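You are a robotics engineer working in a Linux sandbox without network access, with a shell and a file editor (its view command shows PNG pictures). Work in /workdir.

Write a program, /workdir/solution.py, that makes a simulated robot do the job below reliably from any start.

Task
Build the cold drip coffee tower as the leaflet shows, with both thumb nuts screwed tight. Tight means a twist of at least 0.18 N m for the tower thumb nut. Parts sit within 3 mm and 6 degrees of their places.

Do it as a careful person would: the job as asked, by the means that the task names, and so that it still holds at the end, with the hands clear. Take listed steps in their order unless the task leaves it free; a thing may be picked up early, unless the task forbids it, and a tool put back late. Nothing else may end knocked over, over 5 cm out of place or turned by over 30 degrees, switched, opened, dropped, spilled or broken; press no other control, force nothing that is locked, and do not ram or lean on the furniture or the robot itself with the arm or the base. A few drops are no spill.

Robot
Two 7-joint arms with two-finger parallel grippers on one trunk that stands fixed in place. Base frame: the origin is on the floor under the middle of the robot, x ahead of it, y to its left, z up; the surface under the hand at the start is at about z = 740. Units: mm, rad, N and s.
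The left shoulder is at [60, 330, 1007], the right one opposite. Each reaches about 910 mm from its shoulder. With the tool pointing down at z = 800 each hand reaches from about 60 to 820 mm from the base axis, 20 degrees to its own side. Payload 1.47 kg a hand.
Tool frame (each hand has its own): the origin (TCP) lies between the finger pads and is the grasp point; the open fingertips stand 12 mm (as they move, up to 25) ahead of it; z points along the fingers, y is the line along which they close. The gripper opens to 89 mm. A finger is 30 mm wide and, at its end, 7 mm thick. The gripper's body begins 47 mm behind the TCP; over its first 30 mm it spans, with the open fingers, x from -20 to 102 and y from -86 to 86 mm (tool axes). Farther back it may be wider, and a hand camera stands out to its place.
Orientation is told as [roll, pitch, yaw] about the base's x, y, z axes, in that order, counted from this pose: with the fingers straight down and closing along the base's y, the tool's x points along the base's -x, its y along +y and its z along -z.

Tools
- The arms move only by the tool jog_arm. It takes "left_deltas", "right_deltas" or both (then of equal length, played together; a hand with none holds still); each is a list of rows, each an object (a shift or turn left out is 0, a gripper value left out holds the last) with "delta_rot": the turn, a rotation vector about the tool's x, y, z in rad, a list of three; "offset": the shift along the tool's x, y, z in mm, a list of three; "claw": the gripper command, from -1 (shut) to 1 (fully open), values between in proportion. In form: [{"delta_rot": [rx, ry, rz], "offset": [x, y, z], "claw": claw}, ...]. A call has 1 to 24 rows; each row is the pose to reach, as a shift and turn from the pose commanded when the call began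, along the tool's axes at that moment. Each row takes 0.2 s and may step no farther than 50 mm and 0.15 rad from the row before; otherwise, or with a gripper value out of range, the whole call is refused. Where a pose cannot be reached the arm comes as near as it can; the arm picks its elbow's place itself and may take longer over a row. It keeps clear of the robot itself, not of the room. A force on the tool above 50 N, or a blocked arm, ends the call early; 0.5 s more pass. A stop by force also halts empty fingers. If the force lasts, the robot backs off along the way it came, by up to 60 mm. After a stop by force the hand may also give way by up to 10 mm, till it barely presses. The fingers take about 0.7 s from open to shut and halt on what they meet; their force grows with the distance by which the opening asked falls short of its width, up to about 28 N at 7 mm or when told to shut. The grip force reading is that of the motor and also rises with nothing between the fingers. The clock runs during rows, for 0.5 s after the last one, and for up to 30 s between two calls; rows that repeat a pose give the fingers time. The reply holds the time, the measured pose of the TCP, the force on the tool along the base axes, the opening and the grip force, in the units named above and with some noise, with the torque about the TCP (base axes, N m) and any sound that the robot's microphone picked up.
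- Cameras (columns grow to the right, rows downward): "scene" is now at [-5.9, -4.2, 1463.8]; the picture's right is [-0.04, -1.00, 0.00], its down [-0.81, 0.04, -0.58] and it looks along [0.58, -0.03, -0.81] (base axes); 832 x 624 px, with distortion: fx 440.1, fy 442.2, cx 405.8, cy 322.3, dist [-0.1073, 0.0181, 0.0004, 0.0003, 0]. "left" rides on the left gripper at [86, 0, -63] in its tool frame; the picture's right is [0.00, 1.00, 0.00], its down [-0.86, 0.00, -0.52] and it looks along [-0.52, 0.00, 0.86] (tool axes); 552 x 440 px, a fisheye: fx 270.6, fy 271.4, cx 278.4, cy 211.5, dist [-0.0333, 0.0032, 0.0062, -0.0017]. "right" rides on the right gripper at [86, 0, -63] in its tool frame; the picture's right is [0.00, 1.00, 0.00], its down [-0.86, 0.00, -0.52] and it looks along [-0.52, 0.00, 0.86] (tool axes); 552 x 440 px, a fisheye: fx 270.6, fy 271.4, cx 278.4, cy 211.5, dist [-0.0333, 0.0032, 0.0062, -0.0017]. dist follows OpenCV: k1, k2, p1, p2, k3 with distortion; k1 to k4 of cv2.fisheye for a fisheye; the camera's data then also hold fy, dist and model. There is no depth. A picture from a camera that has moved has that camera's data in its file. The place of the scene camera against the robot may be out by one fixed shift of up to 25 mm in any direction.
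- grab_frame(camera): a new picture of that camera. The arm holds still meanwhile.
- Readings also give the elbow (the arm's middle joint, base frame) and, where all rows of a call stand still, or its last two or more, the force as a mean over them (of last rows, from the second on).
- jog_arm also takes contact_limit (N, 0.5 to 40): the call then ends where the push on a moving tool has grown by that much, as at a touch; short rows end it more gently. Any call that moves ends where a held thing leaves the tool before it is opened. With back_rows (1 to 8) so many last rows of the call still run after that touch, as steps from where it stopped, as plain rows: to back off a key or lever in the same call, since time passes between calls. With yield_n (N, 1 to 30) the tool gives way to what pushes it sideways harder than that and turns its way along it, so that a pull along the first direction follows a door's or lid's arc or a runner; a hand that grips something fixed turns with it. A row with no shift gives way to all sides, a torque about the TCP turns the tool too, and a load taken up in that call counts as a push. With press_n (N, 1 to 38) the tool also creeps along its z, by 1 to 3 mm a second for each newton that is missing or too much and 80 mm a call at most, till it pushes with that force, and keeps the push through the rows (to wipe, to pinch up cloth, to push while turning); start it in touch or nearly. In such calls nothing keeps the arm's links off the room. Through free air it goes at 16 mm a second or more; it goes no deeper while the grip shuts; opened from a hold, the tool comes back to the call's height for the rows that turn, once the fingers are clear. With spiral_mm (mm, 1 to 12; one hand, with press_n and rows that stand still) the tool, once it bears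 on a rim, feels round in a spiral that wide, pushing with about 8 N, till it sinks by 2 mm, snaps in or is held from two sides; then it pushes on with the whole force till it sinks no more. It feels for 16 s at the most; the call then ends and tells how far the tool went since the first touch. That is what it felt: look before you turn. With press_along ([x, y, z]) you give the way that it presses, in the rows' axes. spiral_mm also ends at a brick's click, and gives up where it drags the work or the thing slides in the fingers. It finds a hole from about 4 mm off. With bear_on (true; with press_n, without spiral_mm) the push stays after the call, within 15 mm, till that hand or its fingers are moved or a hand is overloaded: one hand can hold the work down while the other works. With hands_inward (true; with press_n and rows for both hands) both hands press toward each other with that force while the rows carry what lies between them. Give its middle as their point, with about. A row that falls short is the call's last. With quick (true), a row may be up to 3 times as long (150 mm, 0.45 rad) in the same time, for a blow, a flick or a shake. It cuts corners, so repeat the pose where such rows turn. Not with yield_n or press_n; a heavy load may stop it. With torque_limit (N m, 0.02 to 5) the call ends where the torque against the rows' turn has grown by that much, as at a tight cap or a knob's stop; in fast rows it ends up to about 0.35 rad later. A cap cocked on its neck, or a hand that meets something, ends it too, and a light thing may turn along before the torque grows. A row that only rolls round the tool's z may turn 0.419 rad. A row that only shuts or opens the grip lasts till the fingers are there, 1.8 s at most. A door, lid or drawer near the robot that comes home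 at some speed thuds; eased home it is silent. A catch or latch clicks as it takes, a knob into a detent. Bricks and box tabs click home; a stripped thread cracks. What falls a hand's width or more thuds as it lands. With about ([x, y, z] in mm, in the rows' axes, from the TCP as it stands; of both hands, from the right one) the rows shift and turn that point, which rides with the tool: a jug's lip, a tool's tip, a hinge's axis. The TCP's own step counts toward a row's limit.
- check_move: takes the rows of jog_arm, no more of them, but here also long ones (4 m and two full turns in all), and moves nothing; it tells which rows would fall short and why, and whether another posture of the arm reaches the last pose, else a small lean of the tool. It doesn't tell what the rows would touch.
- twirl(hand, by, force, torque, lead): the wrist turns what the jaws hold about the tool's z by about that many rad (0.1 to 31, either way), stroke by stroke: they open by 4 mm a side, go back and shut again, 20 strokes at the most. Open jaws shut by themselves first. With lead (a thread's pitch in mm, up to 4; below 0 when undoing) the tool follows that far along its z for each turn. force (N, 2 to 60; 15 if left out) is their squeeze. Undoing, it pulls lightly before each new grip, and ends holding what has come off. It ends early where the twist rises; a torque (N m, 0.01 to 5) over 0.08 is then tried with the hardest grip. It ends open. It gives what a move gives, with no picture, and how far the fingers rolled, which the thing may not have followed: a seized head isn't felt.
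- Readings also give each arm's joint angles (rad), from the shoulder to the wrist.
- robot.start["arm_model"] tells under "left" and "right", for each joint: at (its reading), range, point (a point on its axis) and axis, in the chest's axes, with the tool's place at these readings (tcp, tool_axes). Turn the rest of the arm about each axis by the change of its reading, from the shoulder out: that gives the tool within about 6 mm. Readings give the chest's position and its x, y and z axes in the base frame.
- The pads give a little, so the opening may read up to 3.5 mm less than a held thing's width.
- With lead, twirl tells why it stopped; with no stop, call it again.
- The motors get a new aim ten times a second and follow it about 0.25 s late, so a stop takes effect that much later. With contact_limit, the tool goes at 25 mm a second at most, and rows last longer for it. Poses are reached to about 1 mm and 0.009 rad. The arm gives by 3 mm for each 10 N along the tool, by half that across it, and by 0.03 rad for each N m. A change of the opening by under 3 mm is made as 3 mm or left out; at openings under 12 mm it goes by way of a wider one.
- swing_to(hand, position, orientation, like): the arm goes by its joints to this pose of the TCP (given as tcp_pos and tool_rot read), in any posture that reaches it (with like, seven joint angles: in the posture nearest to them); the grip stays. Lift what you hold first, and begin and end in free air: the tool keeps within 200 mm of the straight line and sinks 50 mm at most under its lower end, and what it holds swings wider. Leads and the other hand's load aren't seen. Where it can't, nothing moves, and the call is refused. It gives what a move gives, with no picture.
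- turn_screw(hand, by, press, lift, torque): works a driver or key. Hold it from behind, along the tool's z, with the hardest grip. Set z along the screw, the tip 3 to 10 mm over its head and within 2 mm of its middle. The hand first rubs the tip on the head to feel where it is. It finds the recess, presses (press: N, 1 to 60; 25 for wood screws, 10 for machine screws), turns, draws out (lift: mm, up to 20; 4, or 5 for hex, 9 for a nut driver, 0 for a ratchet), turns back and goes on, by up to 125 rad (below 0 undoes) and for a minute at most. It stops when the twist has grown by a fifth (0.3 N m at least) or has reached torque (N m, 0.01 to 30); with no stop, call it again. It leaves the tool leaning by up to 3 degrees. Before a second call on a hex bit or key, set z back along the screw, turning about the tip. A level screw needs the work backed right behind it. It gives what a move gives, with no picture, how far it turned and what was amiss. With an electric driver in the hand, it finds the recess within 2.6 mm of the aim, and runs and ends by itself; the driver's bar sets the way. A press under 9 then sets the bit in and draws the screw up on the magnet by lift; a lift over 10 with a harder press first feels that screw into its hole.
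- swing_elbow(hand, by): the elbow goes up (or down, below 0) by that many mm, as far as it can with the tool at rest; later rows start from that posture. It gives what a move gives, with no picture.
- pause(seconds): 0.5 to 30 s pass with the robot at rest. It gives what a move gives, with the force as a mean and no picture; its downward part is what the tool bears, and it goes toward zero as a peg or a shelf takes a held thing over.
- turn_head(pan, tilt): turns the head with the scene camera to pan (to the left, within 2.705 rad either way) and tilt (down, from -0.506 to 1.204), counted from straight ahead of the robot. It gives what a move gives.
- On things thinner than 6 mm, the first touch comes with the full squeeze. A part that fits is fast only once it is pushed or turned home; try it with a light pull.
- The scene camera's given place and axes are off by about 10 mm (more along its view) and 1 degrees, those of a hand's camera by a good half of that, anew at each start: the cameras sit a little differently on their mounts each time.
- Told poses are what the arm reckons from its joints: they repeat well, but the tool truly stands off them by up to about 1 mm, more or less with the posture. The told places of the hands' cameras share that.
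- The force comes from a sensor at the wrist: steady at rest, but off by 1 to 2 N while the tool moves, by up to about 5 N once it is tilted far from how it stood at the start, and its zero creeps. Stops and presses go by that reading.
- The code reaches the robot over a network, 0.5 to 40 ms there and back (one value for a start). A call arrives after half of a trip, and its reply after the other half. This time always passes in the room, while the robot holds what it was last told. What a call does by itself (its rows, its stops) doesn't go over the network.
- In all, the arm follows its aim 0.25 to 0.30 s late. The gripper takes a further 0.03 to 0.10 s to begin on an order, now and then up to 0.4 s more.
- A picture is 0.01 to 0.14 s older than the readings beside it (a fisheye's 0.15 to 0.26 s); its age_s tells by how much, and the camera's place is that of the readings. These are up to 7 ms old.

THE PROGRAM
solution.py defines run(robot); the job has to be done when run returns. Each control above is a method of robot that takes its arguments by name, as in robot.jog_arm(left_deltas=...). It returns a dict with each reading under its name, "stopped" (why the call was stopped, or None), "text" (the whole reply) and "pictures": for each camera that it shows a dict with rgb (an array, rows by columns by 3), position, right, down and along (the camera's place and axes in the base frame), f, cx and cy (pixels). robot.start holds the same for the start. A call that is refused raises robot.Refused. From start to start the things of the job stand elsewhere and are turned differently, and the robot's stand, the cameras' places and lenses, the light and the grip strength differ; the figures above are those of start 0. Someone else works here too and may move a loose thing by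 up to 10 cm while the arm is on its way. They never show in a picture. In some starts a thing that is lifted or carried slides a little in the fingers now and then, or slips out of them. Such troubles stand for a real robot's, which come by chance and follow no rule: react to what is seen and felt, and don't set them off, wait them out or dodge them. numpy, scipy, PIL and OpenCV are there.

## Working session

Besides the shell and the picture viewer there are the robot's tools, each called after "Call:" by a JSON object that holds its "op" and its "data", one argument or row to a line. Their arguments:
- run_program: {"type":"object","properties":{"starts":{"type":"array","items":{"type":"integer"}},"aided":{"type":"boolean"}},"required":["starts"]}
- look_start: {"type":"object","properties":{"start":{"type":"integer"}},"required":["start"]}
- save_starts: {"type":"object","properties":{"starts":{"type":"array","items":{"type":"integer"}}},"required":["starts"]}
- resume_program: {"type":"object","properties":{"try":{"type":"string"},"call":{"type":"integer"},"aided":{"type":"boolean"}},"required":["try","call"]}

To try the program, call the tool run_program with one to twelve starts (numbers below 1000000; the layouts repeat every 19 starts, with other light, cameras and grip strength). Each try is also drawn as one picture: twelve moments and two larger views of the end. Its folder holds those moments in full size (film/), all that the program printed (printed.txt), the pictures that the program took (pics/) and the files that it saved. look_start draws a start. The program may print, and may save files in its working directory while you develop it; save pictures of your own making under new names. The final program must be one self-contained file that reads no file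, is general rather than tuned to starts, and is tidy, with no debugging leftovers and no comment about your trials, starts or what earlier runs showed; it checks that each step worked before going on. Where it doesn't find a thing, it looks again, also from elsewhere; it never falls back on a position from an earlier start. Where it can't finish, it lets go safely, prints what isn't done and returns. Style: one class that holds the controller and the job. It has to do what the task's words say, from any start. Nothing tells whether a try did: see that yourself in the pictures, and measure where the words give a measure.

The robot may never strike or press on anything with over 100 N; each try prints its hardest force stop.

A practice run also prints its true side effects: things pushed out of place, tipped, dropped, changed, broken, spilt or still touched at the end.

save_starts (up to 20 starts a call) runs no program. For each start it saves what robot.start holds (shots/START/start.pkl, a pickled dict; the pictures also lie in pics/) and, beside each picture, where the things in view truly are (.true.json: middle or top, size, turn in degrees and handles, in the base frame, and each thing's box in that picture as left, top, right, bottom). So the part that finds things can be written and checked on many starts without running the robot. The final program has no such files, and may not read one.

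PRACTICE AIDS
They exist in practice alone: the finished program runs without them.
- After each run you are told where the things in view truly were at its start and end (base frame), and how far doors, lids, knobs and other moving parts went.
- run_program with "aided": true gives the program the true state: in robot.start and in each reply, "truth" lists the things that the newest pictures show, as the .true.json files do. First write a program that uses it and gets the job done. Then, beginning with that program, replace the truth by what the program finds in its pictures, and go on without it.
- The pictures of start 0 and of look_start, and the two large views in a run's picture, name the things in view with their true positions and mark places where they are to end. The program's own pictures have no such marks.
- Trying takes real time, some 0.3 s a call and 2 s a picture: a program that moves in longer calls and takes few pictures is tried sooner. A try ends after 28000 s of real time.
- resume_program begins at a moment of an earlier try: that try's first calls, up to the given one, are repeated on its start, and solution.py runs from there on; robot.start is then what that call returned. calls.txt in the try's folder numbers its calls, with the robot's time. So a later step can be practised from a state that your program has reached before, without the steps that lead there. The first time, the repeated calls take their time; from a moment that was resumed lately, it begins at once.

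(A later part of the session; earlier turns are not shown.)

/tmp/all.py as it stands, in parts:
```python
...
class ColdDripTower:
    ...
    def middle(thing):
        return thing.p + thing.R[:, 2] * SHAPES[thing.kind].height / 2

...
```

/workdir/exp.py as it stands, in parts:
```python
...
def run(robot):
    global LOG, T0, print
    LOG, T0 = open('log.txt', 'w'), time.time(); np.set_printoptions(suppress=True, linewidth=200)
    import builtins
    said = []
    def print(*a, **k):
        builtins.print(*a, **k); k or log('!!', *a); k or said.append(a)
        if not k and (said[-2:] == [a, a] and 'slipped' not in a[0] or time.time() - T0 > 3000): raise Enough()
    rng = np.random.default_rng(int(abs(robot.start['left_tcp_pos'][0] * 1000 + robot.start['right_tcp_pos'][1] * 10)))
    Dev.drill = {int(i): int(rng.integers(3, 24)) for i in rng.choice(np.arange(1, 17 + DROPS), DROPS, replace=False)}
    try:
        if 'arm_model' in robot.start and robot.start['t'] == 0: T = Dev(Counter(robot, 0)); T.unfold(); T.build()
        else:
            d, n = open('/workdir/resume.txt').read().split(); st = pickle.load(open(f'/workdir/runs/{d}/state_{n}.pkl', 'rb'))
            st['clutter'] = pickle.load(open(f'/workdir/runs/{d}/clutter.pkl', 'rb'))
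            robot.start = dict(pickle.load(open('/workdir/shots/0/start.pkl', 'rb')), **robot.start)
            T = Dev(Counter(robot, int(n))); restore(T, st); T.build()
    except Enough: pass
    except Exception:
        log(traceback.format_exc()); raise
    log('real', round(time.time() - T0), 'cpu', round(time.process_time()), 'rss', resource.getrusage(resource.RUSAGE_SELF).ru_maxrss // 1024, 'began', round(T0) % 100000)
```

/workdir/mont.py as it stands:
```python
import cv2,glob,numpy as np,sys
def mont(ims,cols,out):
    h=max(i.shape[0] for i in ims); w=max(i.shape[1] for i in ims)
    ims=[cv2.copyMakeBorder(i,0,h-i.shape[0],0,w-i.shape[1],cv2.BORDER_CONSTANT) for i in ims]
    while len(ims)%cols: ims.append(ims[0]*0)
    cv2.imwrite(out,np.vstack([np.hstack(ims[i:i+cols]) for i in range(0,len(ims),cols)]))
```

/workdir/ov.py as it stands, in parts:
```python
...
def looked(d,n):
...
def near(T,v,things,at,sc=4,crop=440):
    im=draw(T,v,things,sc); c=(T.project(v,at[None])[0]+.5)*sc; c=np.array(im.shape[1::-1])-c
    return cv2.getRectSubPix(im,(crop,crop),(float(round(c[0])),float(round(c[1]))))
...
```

```bash
cd /workdir; cat dev.py; cat dr.py; cat st.py; cat ov2.py; python dr.py 021 | cut -c1-260 | head -150
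```

```text
import glob,json,pickle,time,sys,os
src=''.join(open(f).read() for f in sorted(glob.glob('/workdir/src/*.py')))
exec(compile(src,'/tmp/all.py','exec')); open('/tmp/all.py','w').write(src)
from mont import mont
np.set_printoptions(precision=2,suppress=True,linewidth=200)
class Fake:
    def __init__(s,st): s.start=pickle.load(open(f'/workdir/shots/{st%19}/start.pkl','rb'))
def pic(f):
    c=json.load(open(f[:-4]+'.json')); c['rgb']=cv2.imread(f)[...,::-1].copy(); return f.split('_')[-1][:-4],c
DIRS=[f'runs/009_start{i}' for i in range(12)]+['runs/008_start14']
def load_survey(d,calib=True,skip=4,n=16):
    T=ColdDripTower(Fake(int(d.split('start')[-1])))
    V=[T.view(*pic(f),88.9) for f in sorted(glob.glob(d+'/pics/*.png'))[skip:skip+n]]
    if calib:
        for h in SIDE: T.calibrate(h,[v for v in V if v.hand==h])
    return T,V
def draw(T,v,things,sc=3,crop=None,occ=()):
    im=cv2.resize(v.rgb[...,::-1],None,fx=sc,fy=sc,interpolation=cv2.INTER_CUBIC); U=[]
    for t in things:
        P,_=T.outline(t,v.eye,3.0 if sc>1.9 else 4.0); P=P[~T.hidden(v.eye,P,[v.fingers]+[o for o in list(things)+list(occ) if o is not t],-0.2)]
        for u in (T.project(v,P)+0.5)*sc-0.5: cv2.circle(im,tuple(np.round(u*16).astype(int).tolist()),12,(0,255,0),-1,cv2.LINE_AA,4); U.append(u)
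    if crop:
        c=np.mean(U,0) if U else np.array(im.shape[1::-1])/2
        im=cv2.getRectSubPix(im,(crop,crop),(float(round(c[0])),float(round(c[1]))))
    return cv2.rotate(im,cv2.ROTATE_180)
AB={'amber filter cup':'cup','beaker funnel':'funnel','blue water flask':'flask','brass drip nozzle':'nozzle','coffee beaker':'beaker','drip tower base':'base','mesh basket':'basket','spreader lid':'spreader','tower plate':'plate','tower post':'post','tower thumb nut':'nut','wooden flask lid':'lid','drilled wooden block':'block'}
def truth(d):
    out=[]
    for t in json.load(open(d+'/truth.json'))['truth']:
        if t['name'] in AB and not any(o['kind']==AB[t['name']] and np.linalg.norm(np.subtract(o['centre'],t['centre']))<4 for o in out): out.append(dict(t,kind=AB[t['name']]))
    return out
def cached(d):
    f='/tmp/mount_'+d.split('/')[-1]+'.pkl'; T,V=load_survey(d,not os.path.exists(f))
    if not os.path.exists(f): pickle.dump((T.mount,T.features),open(f,'wb'))
    T.mount,T.features=pickle.load(open(f,'rb'))
    for v in V: T.aim(v,T.mount[v.hand])
    return T,V
def from_truth(T,t):
    R=T.turn(UP*np.radians(t['yaw'])); return T.thing(t['kind'],np.array(t['centre'][:2]+[t['foot_top_z'][0]]),R)
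def tiltof(t): return np.degrees(np.arccos(np.clip(t.R[2,2],-1,1)))
def desc(T,t): m=T.middle(t); return f"{t.kind}({m[0]:.0f},{m[1]:.0f},z{T.lowest(t):.0f},t{tiltof(t):.0f} s{getattr(t,'score',0):.2f})"
def compare(T,d):
    tr=truth(d); used=set(); msg=[]
    for t in tr:
        c=[(np.linalg.norm((T.middle(x)-t['centre'])[:2])+0.5*abs(T.lowest(x)-t['foot_top_z'][0]),i) for i,x in enumerate(T.things) if x.kind==t['kind']]
        e,i=min(c) if c else (999,-1)
        if e<(9 if t['tilt'] else 5) and (abs(tiltof(T.things[i])-t['tilt'])<8 or abs(180-tiltof(T.things[i])-t['tilt'])<8 and t['kind'] in REVERSIBLE): used.add(i)
        else: msg.append(f"MISS {t['kind']}{t['centre']}t{t['tilt']}")
    return msg,[x for i,x in enumerate(T.things) if i not in used]

def world(d):
    T=ColdDripTower(Fake(int(d.split('start')[-1]))); T.things,T.top,T.clutter=pickle.load(open('/tmp/things_'+d.split('/')[-1]+'.pkl','rb')); return T

def state(d,n=None):
    """Controller restored from a run's checkpoint (the first by default)."""
    ns=sorted(int(f.split('_')[-1][:-4]) for f in glob.glob(d+'/state_*.pkl')); n=n or ns[0]
    st=pickle.load(open(f'{d}/state_{n}.pkl','rb')); T=ColdDripTower(Fake(int(d.split('start')[-1])))
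    for k in ('mount','table','top','features'): setattr(T,k,st[k])
    T.clutter=pickle.load(open(d+'/clutter.pkl','rb')); T.arms={h:Record(**a) for h,a in st['arms'].items()}
    T.things=[Record(**t) for t in st['things']]; T.tower=[T.things[i] for i in st['tower']]
    for t in T.things: t.solids=SHAPES[t.kind].solids
    T.pose=lambda h:T.sided(h,PARK); T.width=lambda h:40.; T.can_follow=lambda h,p:True
    return T
def views(T,d,nos):
    F=sorted(glob.glob(f'{d}/pics/*.png')); out=[]
    for n in nos:
        f=f'{d}/look_{n}.pkl'; out.append(T.view(*pic(F[2+n]),pickle.load(open(f,'rb'))['opening'] if os.path.exists(f) else 88.9))
    return out
import sys,glob,re,numpy as np
for d in sorted(glob.glob(f'runs/{sys.argv[1]}_*'+(('start'+sys.argv[2]) if len(sys.argv)>2 else ''))):
    L=open(d+'/log.txt').read().split('\n'); print('#####',d[9:],L[-2][:40]); prev=set(); forced=False; pk=''; jog=''
    for i,l in enumerate(L):
        if l.startswith('pick'): w=l.split(); pk=f"{w[1][0]} {re.search(r'\S+\[.*?\]t\S+',l[10:])[0]} tilt{re.search(r'tilt (\S+)',l)[1]}"; pk=re.sub(r'\.\d|(?<=\[) +| (?= )','',pk)
        if ' jog_arm ' in l: jog=l
        if 'FORCED' in l: forced=True
        elif l.startswith('!!'):
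            print(' ',('F ' if forced else '  ')+l[12:60],'|',pk,'| at',re.search(r'#\d+',jog)[0],re.sub(r'\.\d','',re.search(r'\[.*?\]',jog)[0]),re.search(r' w\S+',jog)[0]); forced=False
        if l.startswith('found'):
            items=re.findall(r'(\w+)\[(.*?)\]t([\d.]+)s([\d.]+)',l); cur={(k,tuple(np.round(np.array(p.split(),float)))):(t,s) for k,p,t,s in items}
            new=[f"{k}{[int(x) for x in p]}t{t}s{s}" for (k,p),(t,s) in cur.items() if float(s)>0 and not any(k==k2 and np.linalg.norm(np.subtract(p,p2))<5 for k2,p2 in prev)]
            tr=[re.sub(r'\.0','',x) for x in re.findall(r'\w+\[.*?\]t\d+',L[i-1]) if int(x.split('t')[-1])>2]
            if prev: print('      new',*new,l[l.index('missing'):-6].replace("missing []",""),'TRUE',*tr)
            prev=set(cur)
import sys,glob,re,numpy as np
for d in sorted(glob.glob(f'runs/{sys.argv[1]}_*')):
    L=open(d+'/log.txt').read().split('\n'); out=[]; cur=None
    for l in L:
        if l.startswith('pick'):
            w=l.split(); cur=dict(n=w[2].split('[')[0][:4]+':'+w[1][0]+re.search(r'tilt (\S+)',l)[1],sinks=0,x=''); out.append(cur)
        elif cur is None: continue
        elif l.startswith('  sink'): cur['sinks']+=1
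        elif l.startswith('  load'):
            c=np.array(re.search(r'change \[(.*)\]',l)[1].split(),float)
            if np.abs(c).max()>1.8: cur['x']+=f' slid{c.tolist()}'
        elif l.startswith('  sits') or l.startswith('  confirm') or l.startswith('  fit_tower'):
            s=float(re.search(r' s(\S+)',l[10:])[1])
            if s<.4: cur['x']+=f' {l.split()[0][:4]}{s}'
        elif l.startswith('!!'): cur['x']+=' !!'+l[12:42]
    print(d[5:],L[-2][:10],' '.join(c['n']+(f"*{c['sinks']}" if c['sinks']>4 else '')+(f"<{c['x'].strip()}>" if c['x'] else '') for c in out))
from ov import *
d=glob.glob(f'runs/{sys.argv[1]}*')[0]; sc=float(sys.argv[2]); ims=[]
for n in map(int,sys.argv[3:]):
    T,v,part=looked(d,n); im=draw(T,v,T.things,sc); cv2.putText(im,f'{n} {part.kind}',(5,20),0,.6,(0,0,255),2); ims.append(im)
k=2 if sc>0.9 else 3
while len(ims)%k and len(ims)>k: ims.append(ims[0]*0)
cv2.imwrite('/tmp/o.png',np.vstack([np.hstack(ims[i:i+k]) for i in range(0,len(ims),k)]))
##### start1 real 2226 cpu 271 rss 484 began 33626
    the beaker is no longer where it was | r beaker[741 -90 740. ]t0 tilt12 | at #43 [738, -100, 865]  w71.9
      new beaker[827, -133, 740]t0.0s0.50  TRUE
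  F the cup slipped out of the fingers | r cup[457 -496 740. ]t0 tilt0 | at #234 [610, -150, 1009]  w0.0
      new cup[469, -502, 740]t0.0s0.52  TRUE
  F the plate slipped out of the fingers | r plate[673 -507 740. ]t0 tilt0 | at #394 [673, -508, 835]  w60.0
      new  TRUE
    the nut slipped out of the fingers | l nut[463 262. 740. ]t0 tilt0 | at #490 [462, 262, 824]  w0.0
      new  TRUE
  F the nut slipped out of the fingers | l nut[462 260 740. ]t0 tilt0 | at #541 [460, 100, 833]  w33.9
      new nut[459, 65, 740]t0.0s0.73  TRUE nut[458, 66, 747]t180
    nothing bears the nut in its seat | r nut[458 65 740. ]t0 tilt0 | at #597 [610, -84, 960]  w25.2
      new nut[461, -40, 740]t0.0s0.73  TRUE nut[460, -40, 747]t180
    nothing bears the nut in its seat | r nut[460 -40 740. ]t0 tilt0 | at #663 [610, -84, 960]  w25.5
##### start10 real 3446 cpu 1258 rss 437 began 33627
      new base[578, -37, 740]t0.0s0.71  TRUE
  F the post slipped out of the fingers | l post[485 172 750. ]t0 tilt35 | at #136 [643, -33, 1042]  w27.2
      new post[603, 39, 750]t90.0s0.68  TRUE post[640, 51, 750]t90
    no post can be taken to its seat | l post[718 235. 740. ]t0 tilt-12 | at #385 [300, 400, 1102]  w30.4
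      new  TRUE post[640, 51, 750]t90
    no post can be taken to its seat | l post[718 235. 740. ]t0 tilt-12 | at #421 [299, -400, 1098]  w57.6
##### start12 real 1935 cpu 218 rss 427 began 33658
  F the plate slipped out of the fingers | l plate[544 257 740. ]t0 tilt0 | at #142 [623, 38, 990]  w0.0
      new  TRUE
    the fingers met something on the way to the plat | l plate[542 254 740. ]t0 tilt0 | at #187 [541, 238, 768]  w70.3
      new plate[522, 190, 740]t0.0s0.65  TRUE
  F the flask slipped out of the fingers | r flask[720. -310 740. ]t0 tilt12 | at #462 [619, 45, 1031]  w0.0
      new flask[684, -272, 767]t90.0s0.45  TRUE flask[696, -301, 767]t90
     is built and both nuts are tight. | r lid[539 -284 762. ]t0 tilt12 | at #539 [301, -400, 1098]  w25.5
##### start13 real 1307 cpu 265 rss 825 began 33641
  F the beaker slipped out of the fingers | l beaker[405 420 740. ]t0 tilt0 | at #49 [531, 25, 1043]  w0.0
      new missing ['beaker'] TRUE beaker[-8003, -13997, -59973]t5 flask[500, -211, 770]t35
    no beaker was found | l beaker[405 420 740. ]t0 tilt0 | at #155 [300, -400, 1099]  w88.8
      new missing ['beaker'] TRUE beaker[-8003, -13997, -59973]t5 flask[500, -211, 770]t35
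    no beaker was found | l beaker[405 420 740. ]t0 tilt0 | at #259 [299, -400, 1099]  w88.8
##### start14 real 2779 cpu 549 rss 444 began 33640
  F the plate slipped out of the fingers | l plate[433 461 740. ]t0 tilt0 | at #142 [449, 58, 990]  w0.0
      new  TRUE nozzle[499, -83, 759]t90 flask[496, -204, 766]t90
  F the spreader slipped out of the fingers | r spreader[383 -393 740. ]t0 tilt0 | at #263 [382, -393, 841]  w55.5
      new spreader[415, -421, 740]t0.0s0.72  TRUE nozzle[499, -83, 759]t90 flask[496, -204, 766]t90
  F the lid slipped out of the fingers | l lid[409 -221 762. ]t0 tilt0 | at #493 [453, 73, 1059]  w0.0
      new lid[412, -194, 784]t145.9s0.45  TRUE lid[411, -201, 777]t144
    no lid can be taken to its seat | l lid[409 -221 762. ]t0 tilt0 | at #531 [299, -400, 1100]  w63.8
      new  TRUE lid[411, -201, 777]t144
    no lid can be taken to its seat | l lid[409 -221 762. ]t0 tilt0 | at #567 [300, -400, 1099]  w63.8
##### start16 real 1518 cpu 570 rss 434 began 33661
      new base[559, 63, 740]t0.0s0.54  TRUE
  F the beaker slipped out of the fingers | l beaker[729 175 740. ]t0 tilt0 | at #96 [559, 62, 940]  w0.0
      new beaker[634, 129, 767]t90.0s0.46  TRUE beaker[660, 128, 766]t90
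    no beaker can be taken to its seat | l beaker[729 175 740. ]t0 tilt0 | at #134 [299, -400, 1097]  w88.9
      new  TRUE beaker[660, 128, 766]t90
    no beaker can be taken to its seat | l beaker[729 175 740. ]t0 tilt0 | at #170 [300, -400, 1099]  w88.9
##### start17 real 3421 cpu 1303 rss 432 began 33661
    the cup is no longer where it was | l cup[325 -15 740. ]t0 tilt0 | at #164 [325, -15, 855]  w66.3
      new  TRUE
  F the post slipped out of the fingers | l post[541 155. 740. ]t0 tilt0 | at #273 [425, -58, 1046]  w28.1
      new post[277, 54, 751]t94.2s0.47  TRUE post[311, 43, 750]t90
  F the post slipped out of the fingers | l post[687 311 740. ]t0 tilt0 | at #320 [686, 310, 890]  w0.0
      new  TRUE post[311, 43, 750]t90
    no post can be taken to its seat | l post[687 311 740. ]t0 tilt0 | at #383 [299, 400, 1099]  w30.4
      new  TRUE post[311, 43, 750]t90
    no post can be taken to its seat | l post[687 311 740. ]t0 tilt0 | at #419 [299, -400, 1099]  w58.4
##### start18 real 1946 cpu 177 rss 575 began 33643
  F the beaker slipped out of the fingers | l beaker[608 232 740. ]t0 tilt0 | at #49 [635, -17, 841]  w0.0
      new beaker[520, 274, 740]t0.0s0.44  TRUE beaker[520, 275, 767]t180
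  F the beaker slipped out of the fingers | l beaker[520 274 740. ]t0 tilt0 | at #97 [636, -17, 841]  w0.0
      new beaker[511, 274, 740]t0.0s0.42  TRUE beaker[511, 275, 767]t180
  F the funnel slipped out of the fingers | l funnel[527 -26 740. ]t0 tilt0 | at #167 [635, -18, 940]  w0.0
      new funnel[513, -24, 740]t0.0s0.67  TRUE beaker[636, -18, 783]t180
    the funnel does not go into its seat | l funnel[513 -24. 740. ]t0 tilt0 | at #295 [638, -21, 864]  w54.0
      new funnel[579, 220, 740]t0.0s0.67  TRUE beaker[637, -19, 783]t180
    the funnel slipped out of the fingers | l funnel[579 219 740. ]t0 tilt0 | at #351 [580, 221, 835]  w2.8
      new  TRUE beaker[637, -19, 783]t180
    the funnel does not go into its seat | l funnel[576 217 740. ]t0 tilt0 | at #479 [640, -20, 863]  w53.6
      new  TRUE beaker[637, -19, 783]t180
    the funnel does not go into its seat | l funnel[579 219 740. ]t0 tilt0 | at #616 [640, -21, 864]  w53.2
##### start4 real 2720 cpu 431 rss 408 began 33627
    the basket is no longer where it was | l beaker[354 40 740. ]t0 tilt0 | at #43 [355, 40, 868]  w71.9
      new  TRUE post[586, 284, 750]t90
    the flask is no longer where it was | l basket[392 -81 740. ]t0 tilt0 | at #244 [389, -81, 861]  w65.5
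      new  TRUE post[586, 284, 750]t90
  F the post slipped out of the fingers | l post[551. 283 749]t86 tilt35 | at #357 [539, 143, 986]  w28.1
      new post[450, 127, 750]t90.0s0.59  TRUE post[483, 139, 750]t90
  F the nozzle slipped out of the fingers | r nozzle[413 -443. 740. ]t0 tilt0 | at #500 [510, 5, 1008]  w0.0
      new nozzle[380, -364, 759]t90.7s0.44  TRUE nozzle[370, -353, 759]t90 post[510, 70, 884]t180
    the left arm fell short of a pose | l nozzle[380. -364 759]t90 tilt35 | at #567 [413, -104, 932]  w37.7
      new flask[360, -100, 740]t0.0s0.48 nozzle[359, 0, 740]t0.0s0.44  TRUE post[510, 70, 884]t180
     is built and both nuts are tight. | r lid[496 -328. 762. ]t0 tilt0 | at #672 [300, -401, 1099]  w25.5
##### start6 real 3134 cpu 695 rss 406 began 33659
  F the post slipped out of the fingers | r post[487 72 740. ]t0 tilt35 | at #143 [640, -100, 1040]  w0.0
      new  TRUE
  F the nut slipped out of the fingers | l nut[558 204 740. ]t0 tilt0 | at #426 [500, 79, 789]  w0.0
      new flask[502, -280, 740]t0.0s0.47 nut[511, 117, 753]t87.1s0.62  TRUE nut[512, 109, 752]t90
    the nut slipped out of the fingers | l nut[511. 116 752]t87 tilt-55 | at #474 [512, 87, 842]  w21.4
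      new nut[509, 119, 740]t0.0s0.71  TRUE nut[510, 118, 747]t180
    nothing bears the nut in its seat | r nut[509. 118 740. ]t0 tilt0 | at #530 [646, -115, 960]  w26.1
      new nut[499, 42, 740]t0.0s0.71  TRUE nut[499, 40, 747]t180
  F the nut slipped out of the fingers | r nut[498 41 740. ]t0 tilt0 | at #587 [646, -116, 993]  w0.0
      new nut[471, -564, 740]t2.2s0.57  TRUE nut[565, 55, 752]t90
    the nut is no longer where it was | r nozzle[471 -552. 740. ]t0 tilt0 | at #629 [470, -552, 854]  w56.1
      new  TRUE nut[565, 55, 752]t90
    the nut is no longer where it was | r nut[470 -563 740]t2 tilt0 | at #690 [471, -563, 838]  w43.6
##### start7 real 578 cpu 93 rss 417 began 33643
  F the beaker slipped out of the fingers | l beaker[305 354 740. ]t0 tilt0 | at #49 [457, 25, 1043]  w0.0
      new beaker[203, 526, 804]t115.8s0.45  TRUE beaker[-8086, -13954, -59977]t32
    the beaker is no longer where it was | l beaker[203. 525 804]t115 tilt45 | at #92 [253, 530, 869]  w72.0
      new  TRUE beaker[-8086, -13954, -59977]t32
    the beaker is no longer where it was | l beaker[203 525 804]t116 tilt45 | at #136 [255, 529, 867]  w72.0
##### start8 real 2675 cpu 502 rss 555 began 33625
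    no beaker can be taken to its seat |  | at #39 [300, -400, 1099]  w88.8
      new beaker[430, 435, 740]t0.0s0.41  TRUE flask[557, -209, 770]t73
  F the cup slipped out of the fingers | l cup[498 74 740. ]t0 tilt0 | at #212 [642, 101, 913]  w0.0
      new  TRUE beaker[643, 100, 785]t4 funnel[643, 98, 814]t4 flask[557, -209, 770]t73
  F the cup slipped out of the fingers | l cup[498 74 740. ]t0 tilt0 | at #260 [644, 101, 913]  w56.1
      new  TRUE beaker[643, 100, 785]t4 funnel[643, 98, 814]t4 flask[557, -209, 770]t73
  F the nut slipped out of the fingers | l nut[733 300 740. ]t0 tilt0 | at #432 [734, 300, 838]  w0.0
      new flask[522, -199, 746]t33.4s0.46  TRUE flask[537, -202, 770]t34
     is built and both nuts are tight. | l lid[456 -274 762. ]t0 tilt12 | at #573 [299, 400, 1100]  w25.6
```

View /workdir/start0/pics/000_scene.png

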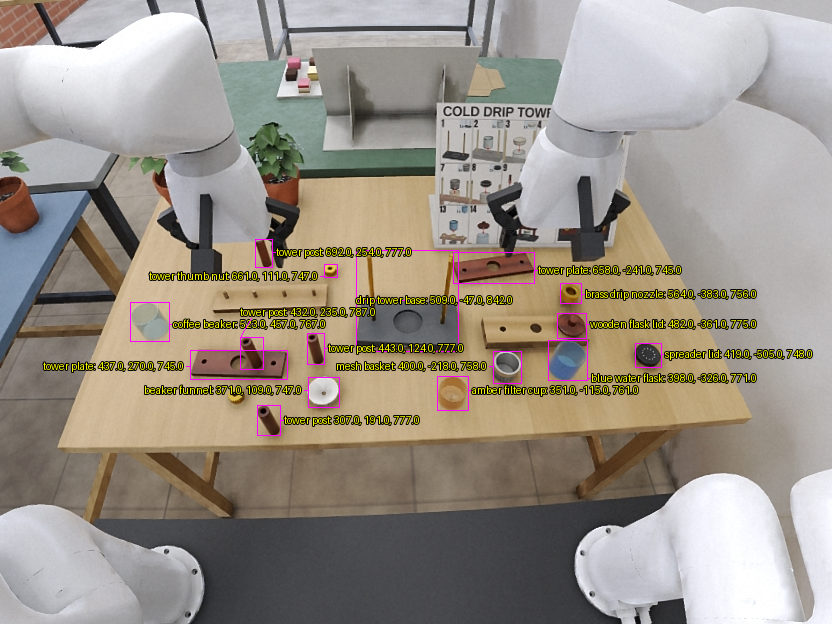

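```bash
cd /workdir; cat ov.py; for s in 1 6 18; do echo "## $s"; grep -A6 -E "^pick . (nut|beaker)" runs/021_start$s/log.txt | grep -E "^pick|pic |confirm" | cut -c1-110; done
```

```text
from dev import *
def looked(d,n):
    f=sorted(glob.glob(f'{d}/pics/*.png'))[2+n]; st=pickle.load(open(f'{d}/look_{n}.pkl','rb'))
    T=ColdDripTower(Fake(0)); T.mount=st['mount']; T.things=[Record(**t) for t in st['things']]; T.tower=[T.things[i] for i in st['tower']]
    for t in T.things: t.solids=SHAPES[t.kind].solids
    v=T.view(*pic(f),st['opening']); F=v.fingers
    part=min(T.loose(),key=lambda t:np.linalg.norm(T.middle(t)-F.p))
    pose=T.pose_of(v.hand,F.p,F.R); T.pose=lambda h:pose.copy()
    T.load=Record(hand=v.hand,thing=part,R=F.R.T@part.R,p=F.R.T@(part.p-F.p))
    return T,v,part
def near(T,v,things,at,sc=4,crop=440):
    im=draw(T,v,things,sc); c=(T.project(v,at[None])[0]+.5)*sc; c=np.array(im.shape[1::-1])-c
    return cv2.getRectSubPix(im,(crop,crop),(float(round(c[0])),float(round(c[1]))))
if __name__=='__main__':
    d=glob.glob(f'runs/{sys.argv[1]}*')[0]; sc=float(sys.argv[2]); ims=[]
    for n in map(int,sys.argv[3:]):
        T,v,part=looked(d,n); im=near(T,v,[part]+T.tower,T.middle(part),sc); cv2.putText(im,f'{n} {part.kind}',(5,20),0,.6,(0,0,255),2); ims.append(im)
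    while len(ims)%3 and len(ims)>3: ims.append(ims[0]*0)
    cv2.imwrite('/tmp/o.png',np.vstack([np.hstack(ims[i:i+3]) for i in range(0,len(ims),3)]))
## 1
## 6
## 18
```

```bash
cd /workdir; for s in 1 6 18; do echo "## $s"; grep -A8 -E "^pick \w+ (nut|beaker)" runs/021_start$s/log.txt | grep -E "^pick|pic |confirm" | cut -c1-90; done
```

```text
## 1
pick right beaker[741.5 -90.4 740. ]t0.0 tilt 12 grasp [ 1.3  0.  56.7] open 72 pick [ 737
   #44 pic right no.17
  confirm beaker[741.4 -91.2 739.9]t0.0 s0.02 n126
pick right beaker[ 826.6 -133.   740. ]t0.0 tilt 24 grasp [ 8.2  0.  54.4] open 72 pick [ 
   #87 pic right no.34
  confirm beaker[ 826.2 -133.   740. ]t0.0 s0.52 n126
pick right nut[488.2 -20.1 740. ]t0.0 tilt 0 grasp [ 0.   0.  27.8] open 44 pick [488.17 -
   #463 pic right no.120
  confirm nut[488.  -20.3 739.9]t0.0 s0.57 n48
pick left nut[463.1 262.  740. ]t0.0 tilt 0 grasp [ 0.   0.  27.8] open 44 pick [463.08 26
   #486 pic left no.125
  confirm nut[463.2 262.7 739.9]t0.0 s0.64 n48
pick left nut[462.2 260.5 740. ]t0.0 tilt 0 grasp [ 0.   0.  27.8] open 44 pick [462.18 26
   #534 pic left no.142
  confirm nut[462.2 261.2 740. ]t0.0 s0.63 n48
pick right nut[458.8  65.4 740. ]t0.0 tilt 0 grasp [ 0.   0.  27.8] open 44 pick [458.84  
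   #584 pic right no.160
  confirm nut[458.5  65.6 739.9]t0.0 s0.56 n49
pick right nut[460.8 -40.1 740. ]t0.0 tilt 0 grasp [ 0.   0.  27.8] open 44 pick [460.77 -
   #649 pic right no.182
  confirm nut[460.5 -40.2 739.9]t0.0 s0.50 n48
## 6
pick right beaker[772.4 -67.6 740. ]t0.0 tilt 24 grasp [11.2  0.  54.4] open 72 pick [767.
   #44 pic right no.17
  confirm beaker[772.7 -67.3 740.3]t0.0 s0.51 n126
pick left nut[570.3 338.  740. ]t0.0 tilt 0 grasp [ 0.   0.  27.8] open 44 pick [570.34 33
   #395 pic left no.89
  confirm nut[570.9 338.5 740. ]t0.0 s0.65 n48
pick left nut[558.4 204.1 740. ]t0.0 tilt 0 grasp [ 0.   0.  27.8] open 44 pick [558.37 20
   #418 pic left no.94
  confirm nut[559.3 204.5 740. ]t0.0 s0.61 n48
pick left nut[511.  116.9 752.8]t87.1 tilt -55 grasp [-13.2   0.   32. ] open 44 pick [513
   #470 pic left no.112
  confirm nut[511.  116.2 752.8]t89.8 s0.65 n49
pick right nut[509.  118.9 740. ]t0.0 tilt 0 grasp [ 0.   0.  27.8] open 44 pick [508.97 1
   #517 pic right no.129
  confirm nut[511.1 117.8 740.1]t0.0 s0.54 n49
pick right nut[498.7  41.5 740. ]t0.0 tilt 0 grasp [ 0.   0.  27.8] open 44 pick [498.73  
   #582 pic right no.151
  confirm nut[500.4  40.9 740. ]t0.0 s0.57 n48
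pick right nut[ 470.7 -563.8  740.5]t2.2 tilt 0 grasp [ 0.   0.  27.8] open 44 pick [ 471.
   #691 pic right no.188
  confirm nut[ 470.6 -564.6  740.5]t2.2 s0.00 n49
## 18
pick left beaker[608.6 232.2 740. ]t0.0 tilt 0 grasp [ 0.   0.  57.5] open 72 pick [608.59
   #44 pic left no.17
  confirm beaker[608.7 232.7 740. ]t0.0 s0.48 n125
pick left beaker[520.1 274.2 740. ]t0.0 tilt 0 grasp [ 0.   0.  57.5] open 72 pick [520.13
   #92 pic left no.34
  confirm beaker[519.4 274.8 740. ]t0.0 s0.34 n126
pick left beaker[511.3 274.5 740. ]t0.0 tilt 0 grasp [ 0.   0.  57.5] open 72 pick [511.26
   #140 pic left no.51
  confirm beaker[510.8 275.2 739.9]t0.0 s0.36 n125
```

```bash
cd /workdir
cat > crop.py <<'E'
from ov import *
ims=[]
for a in sys.argv[2:]:
    d,n=a.split(':'); d=glob.glob(f'runs/{d}')[0]; T,v,part=looked(d,int(n)); sc=float(sys.argv[1])
    im=near(T,v,[],T.middle(part),sc,330); cv2.putText(im,a[4:],(5,20),0,.6,(0,0,255),2); ims.append(im)
while len(ims)%4: ims.append(ims[0]*0)
cv2.imwrite('/tmp/o.png',np.vstack([np.hstack(ims[i:i+4]) for i in range(0,len(ims),4)]))
E
export OMP_NUM_THREADS=1; python crop.py 5 021_start1:120 021_start1:142 021_start1:160 021_start1:182 021_start6:89 021_start6:94 021_start6:129 021_start6:112
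```

```text
(no output)
```

View /tmp/o.png

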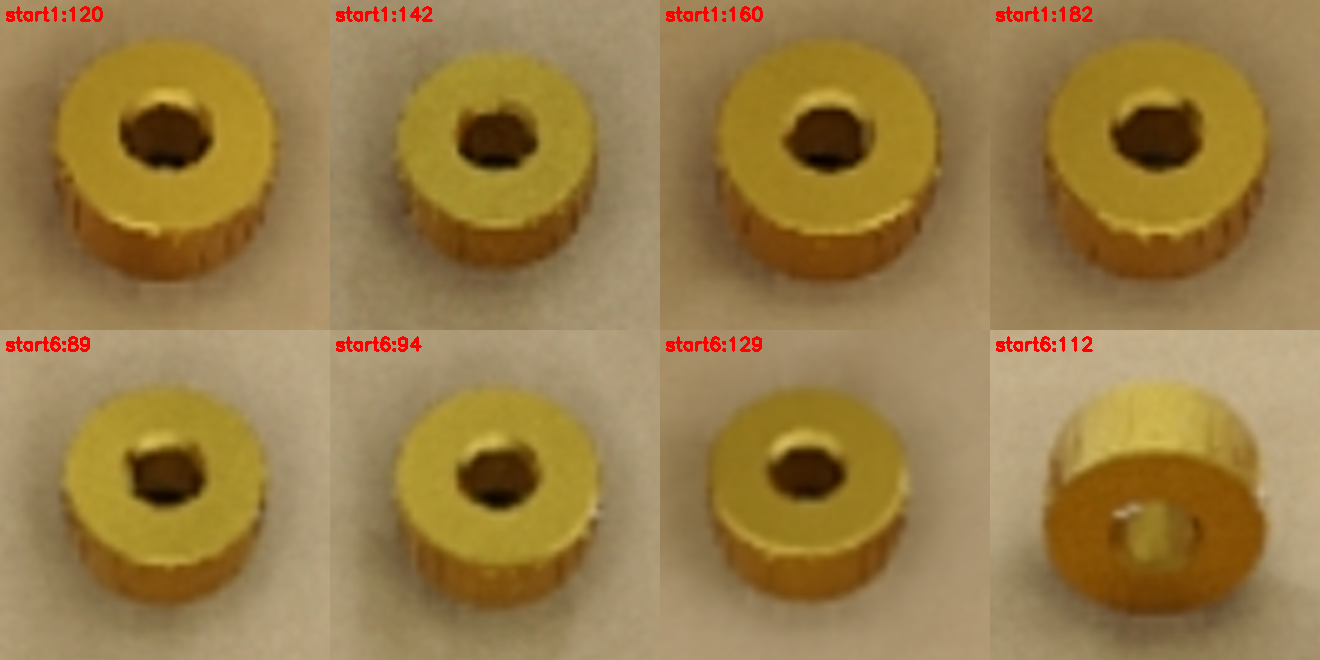

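```bash
cd /workdir; export OMP_NUM_THREADS=1; grep -n -B14 -A3 "nothing bears" runs/021_start1/log.txt | cut -c1-150 | head -20; echo; grep -n -A32 "^pick right nut.488" runs/021_start1/log.txt | tail -12 | cut -c1-150; python crop.py 2.2 021_start18:17 021_start18:34 021_start18:51 021_start6:17
```

```text
861-  gauge nut[607.9 -89.2 961.1]t0.1 s0.41 n38
862-  load [ 0.2  0.3 27.6] change [-0.2  0.3 -0.2]
863-  fit_tower base[ 610.8 -151.1  740. ]t0.0 s0.57 n1234
864-  seat [610.8 -85.1 939. ] yaw 1.570
865-   #594 jog_arm r t1193 [610.7, -84.7, 978.8] [-0.004, -0.007, -2.356] F[-0.6, 0.8, 0.0] w25.2 8.0 
866-   #595 pic right no.163
867-  gauge nut[610.7 -85.4 951.1]t0.5 s0.43 n33
868-  gauge nut[608.2 -87.7 947.1]t0.2 s0.55 n35
869-  load [-0.2  0.6 27.7] change [-0.4  0.2  0. ]
870-  fit_tower base[ 610.7 -150.9  740. ]t0.0 s0.54 n1874
871-  seat [610.8 -84.9 939. ] yaw 1.569
872-   #596 jog_arm r t1195 [610.6, -84.8, 978.8] [0.0, 0.005, -2.356] F[-0.7, 0.7, -0.2] w25.2 8.0 
873-   #597 jog_arm r t1200 [610.3, -84.3, 960.4] [0.0, 0.005, -2.356] F[-0.7, 0.7, 0.0] w25.2 4.5 
874-  sink to 933.0 -> [610.6 -84.8 932.7] False
875:!! Setback: nothing bears the nut in its seat
876-== clear 597
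877-   #598 jog_arm r t1201 [610.7, -84.7, 993.3] [0.0, 0.005, -2.356] F[-0.6, 0.7, -0.1] w25.2   q[-0.012, 0.513, 0.597, 1.36, -0.284, 1.349, -0.201]
878-   #599 jog_arm r t1205 [459.3, -39.0, 837.6] [0.0, 0.002, -2.356] F[-0.7, 0.6, 0.2] w25.2   q[0.023, 0.314, 0.63, 2.115, -0.258, 0.787, 0.03]
--
954-  fit_tower base[ 610.7 -150.7  740. ]t0.0 s0.54 n1293

707-  gauge nut[ 610.4 -217.2  951. ]t0.0 s0.38 n33
708-  gauge nut[ 607.9 -219.   947.9]t0.4 s0.45 n34
709-  load [-0.2  0.3 27.1] change [-0.2  0.2 -0.2]
710-  fit_tower base[ 610.7 -150.9  740. ]t0.0 s0.53 n1609
711-  seat [ 610.7 -216.9  939. ] yaw 1.570
712-   #475 jog_arm r t966 [610.7, -215.9, 978.2] [0.0, 0.002, -2.548] F[0.0, 0.4, 0.1] w24.9 8.0 
713-   #476 jog_arm r t970 [610.6, -216.1, 967.1] [0.0, 0.002, -2.55] F[0.3, 0.3, 0.9] w24.9 4.5 stopped in row 16 (right hand): the force on the tool
714-  sink to 933.0 -> [ 610.6 -216.4  940. ] True
715-   #477 jog_arm r t971 [610.6, -216.1, 967.1] [0.0, 0.002, -2.55] F[0.0, 0.5, 0.7] w36.0   q[-0.168, 0.337, 0.436, 1.642, -0.15, 1.196, -0.288]
716-   #478 jog_arm r t973 [611.1, -215.5, 1000.6] [0.0, 0.002, -2.55] F[0.0, 0.3, 0.4] w36.0   q[-0.161, 0.323, 0.438, 1.562, -0.141, 1.285, -0.295]
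717-   #479 pic right no.124
718-  sits nut[ 610.8 -217.   939.3]t0.9 s0.54 n48
```

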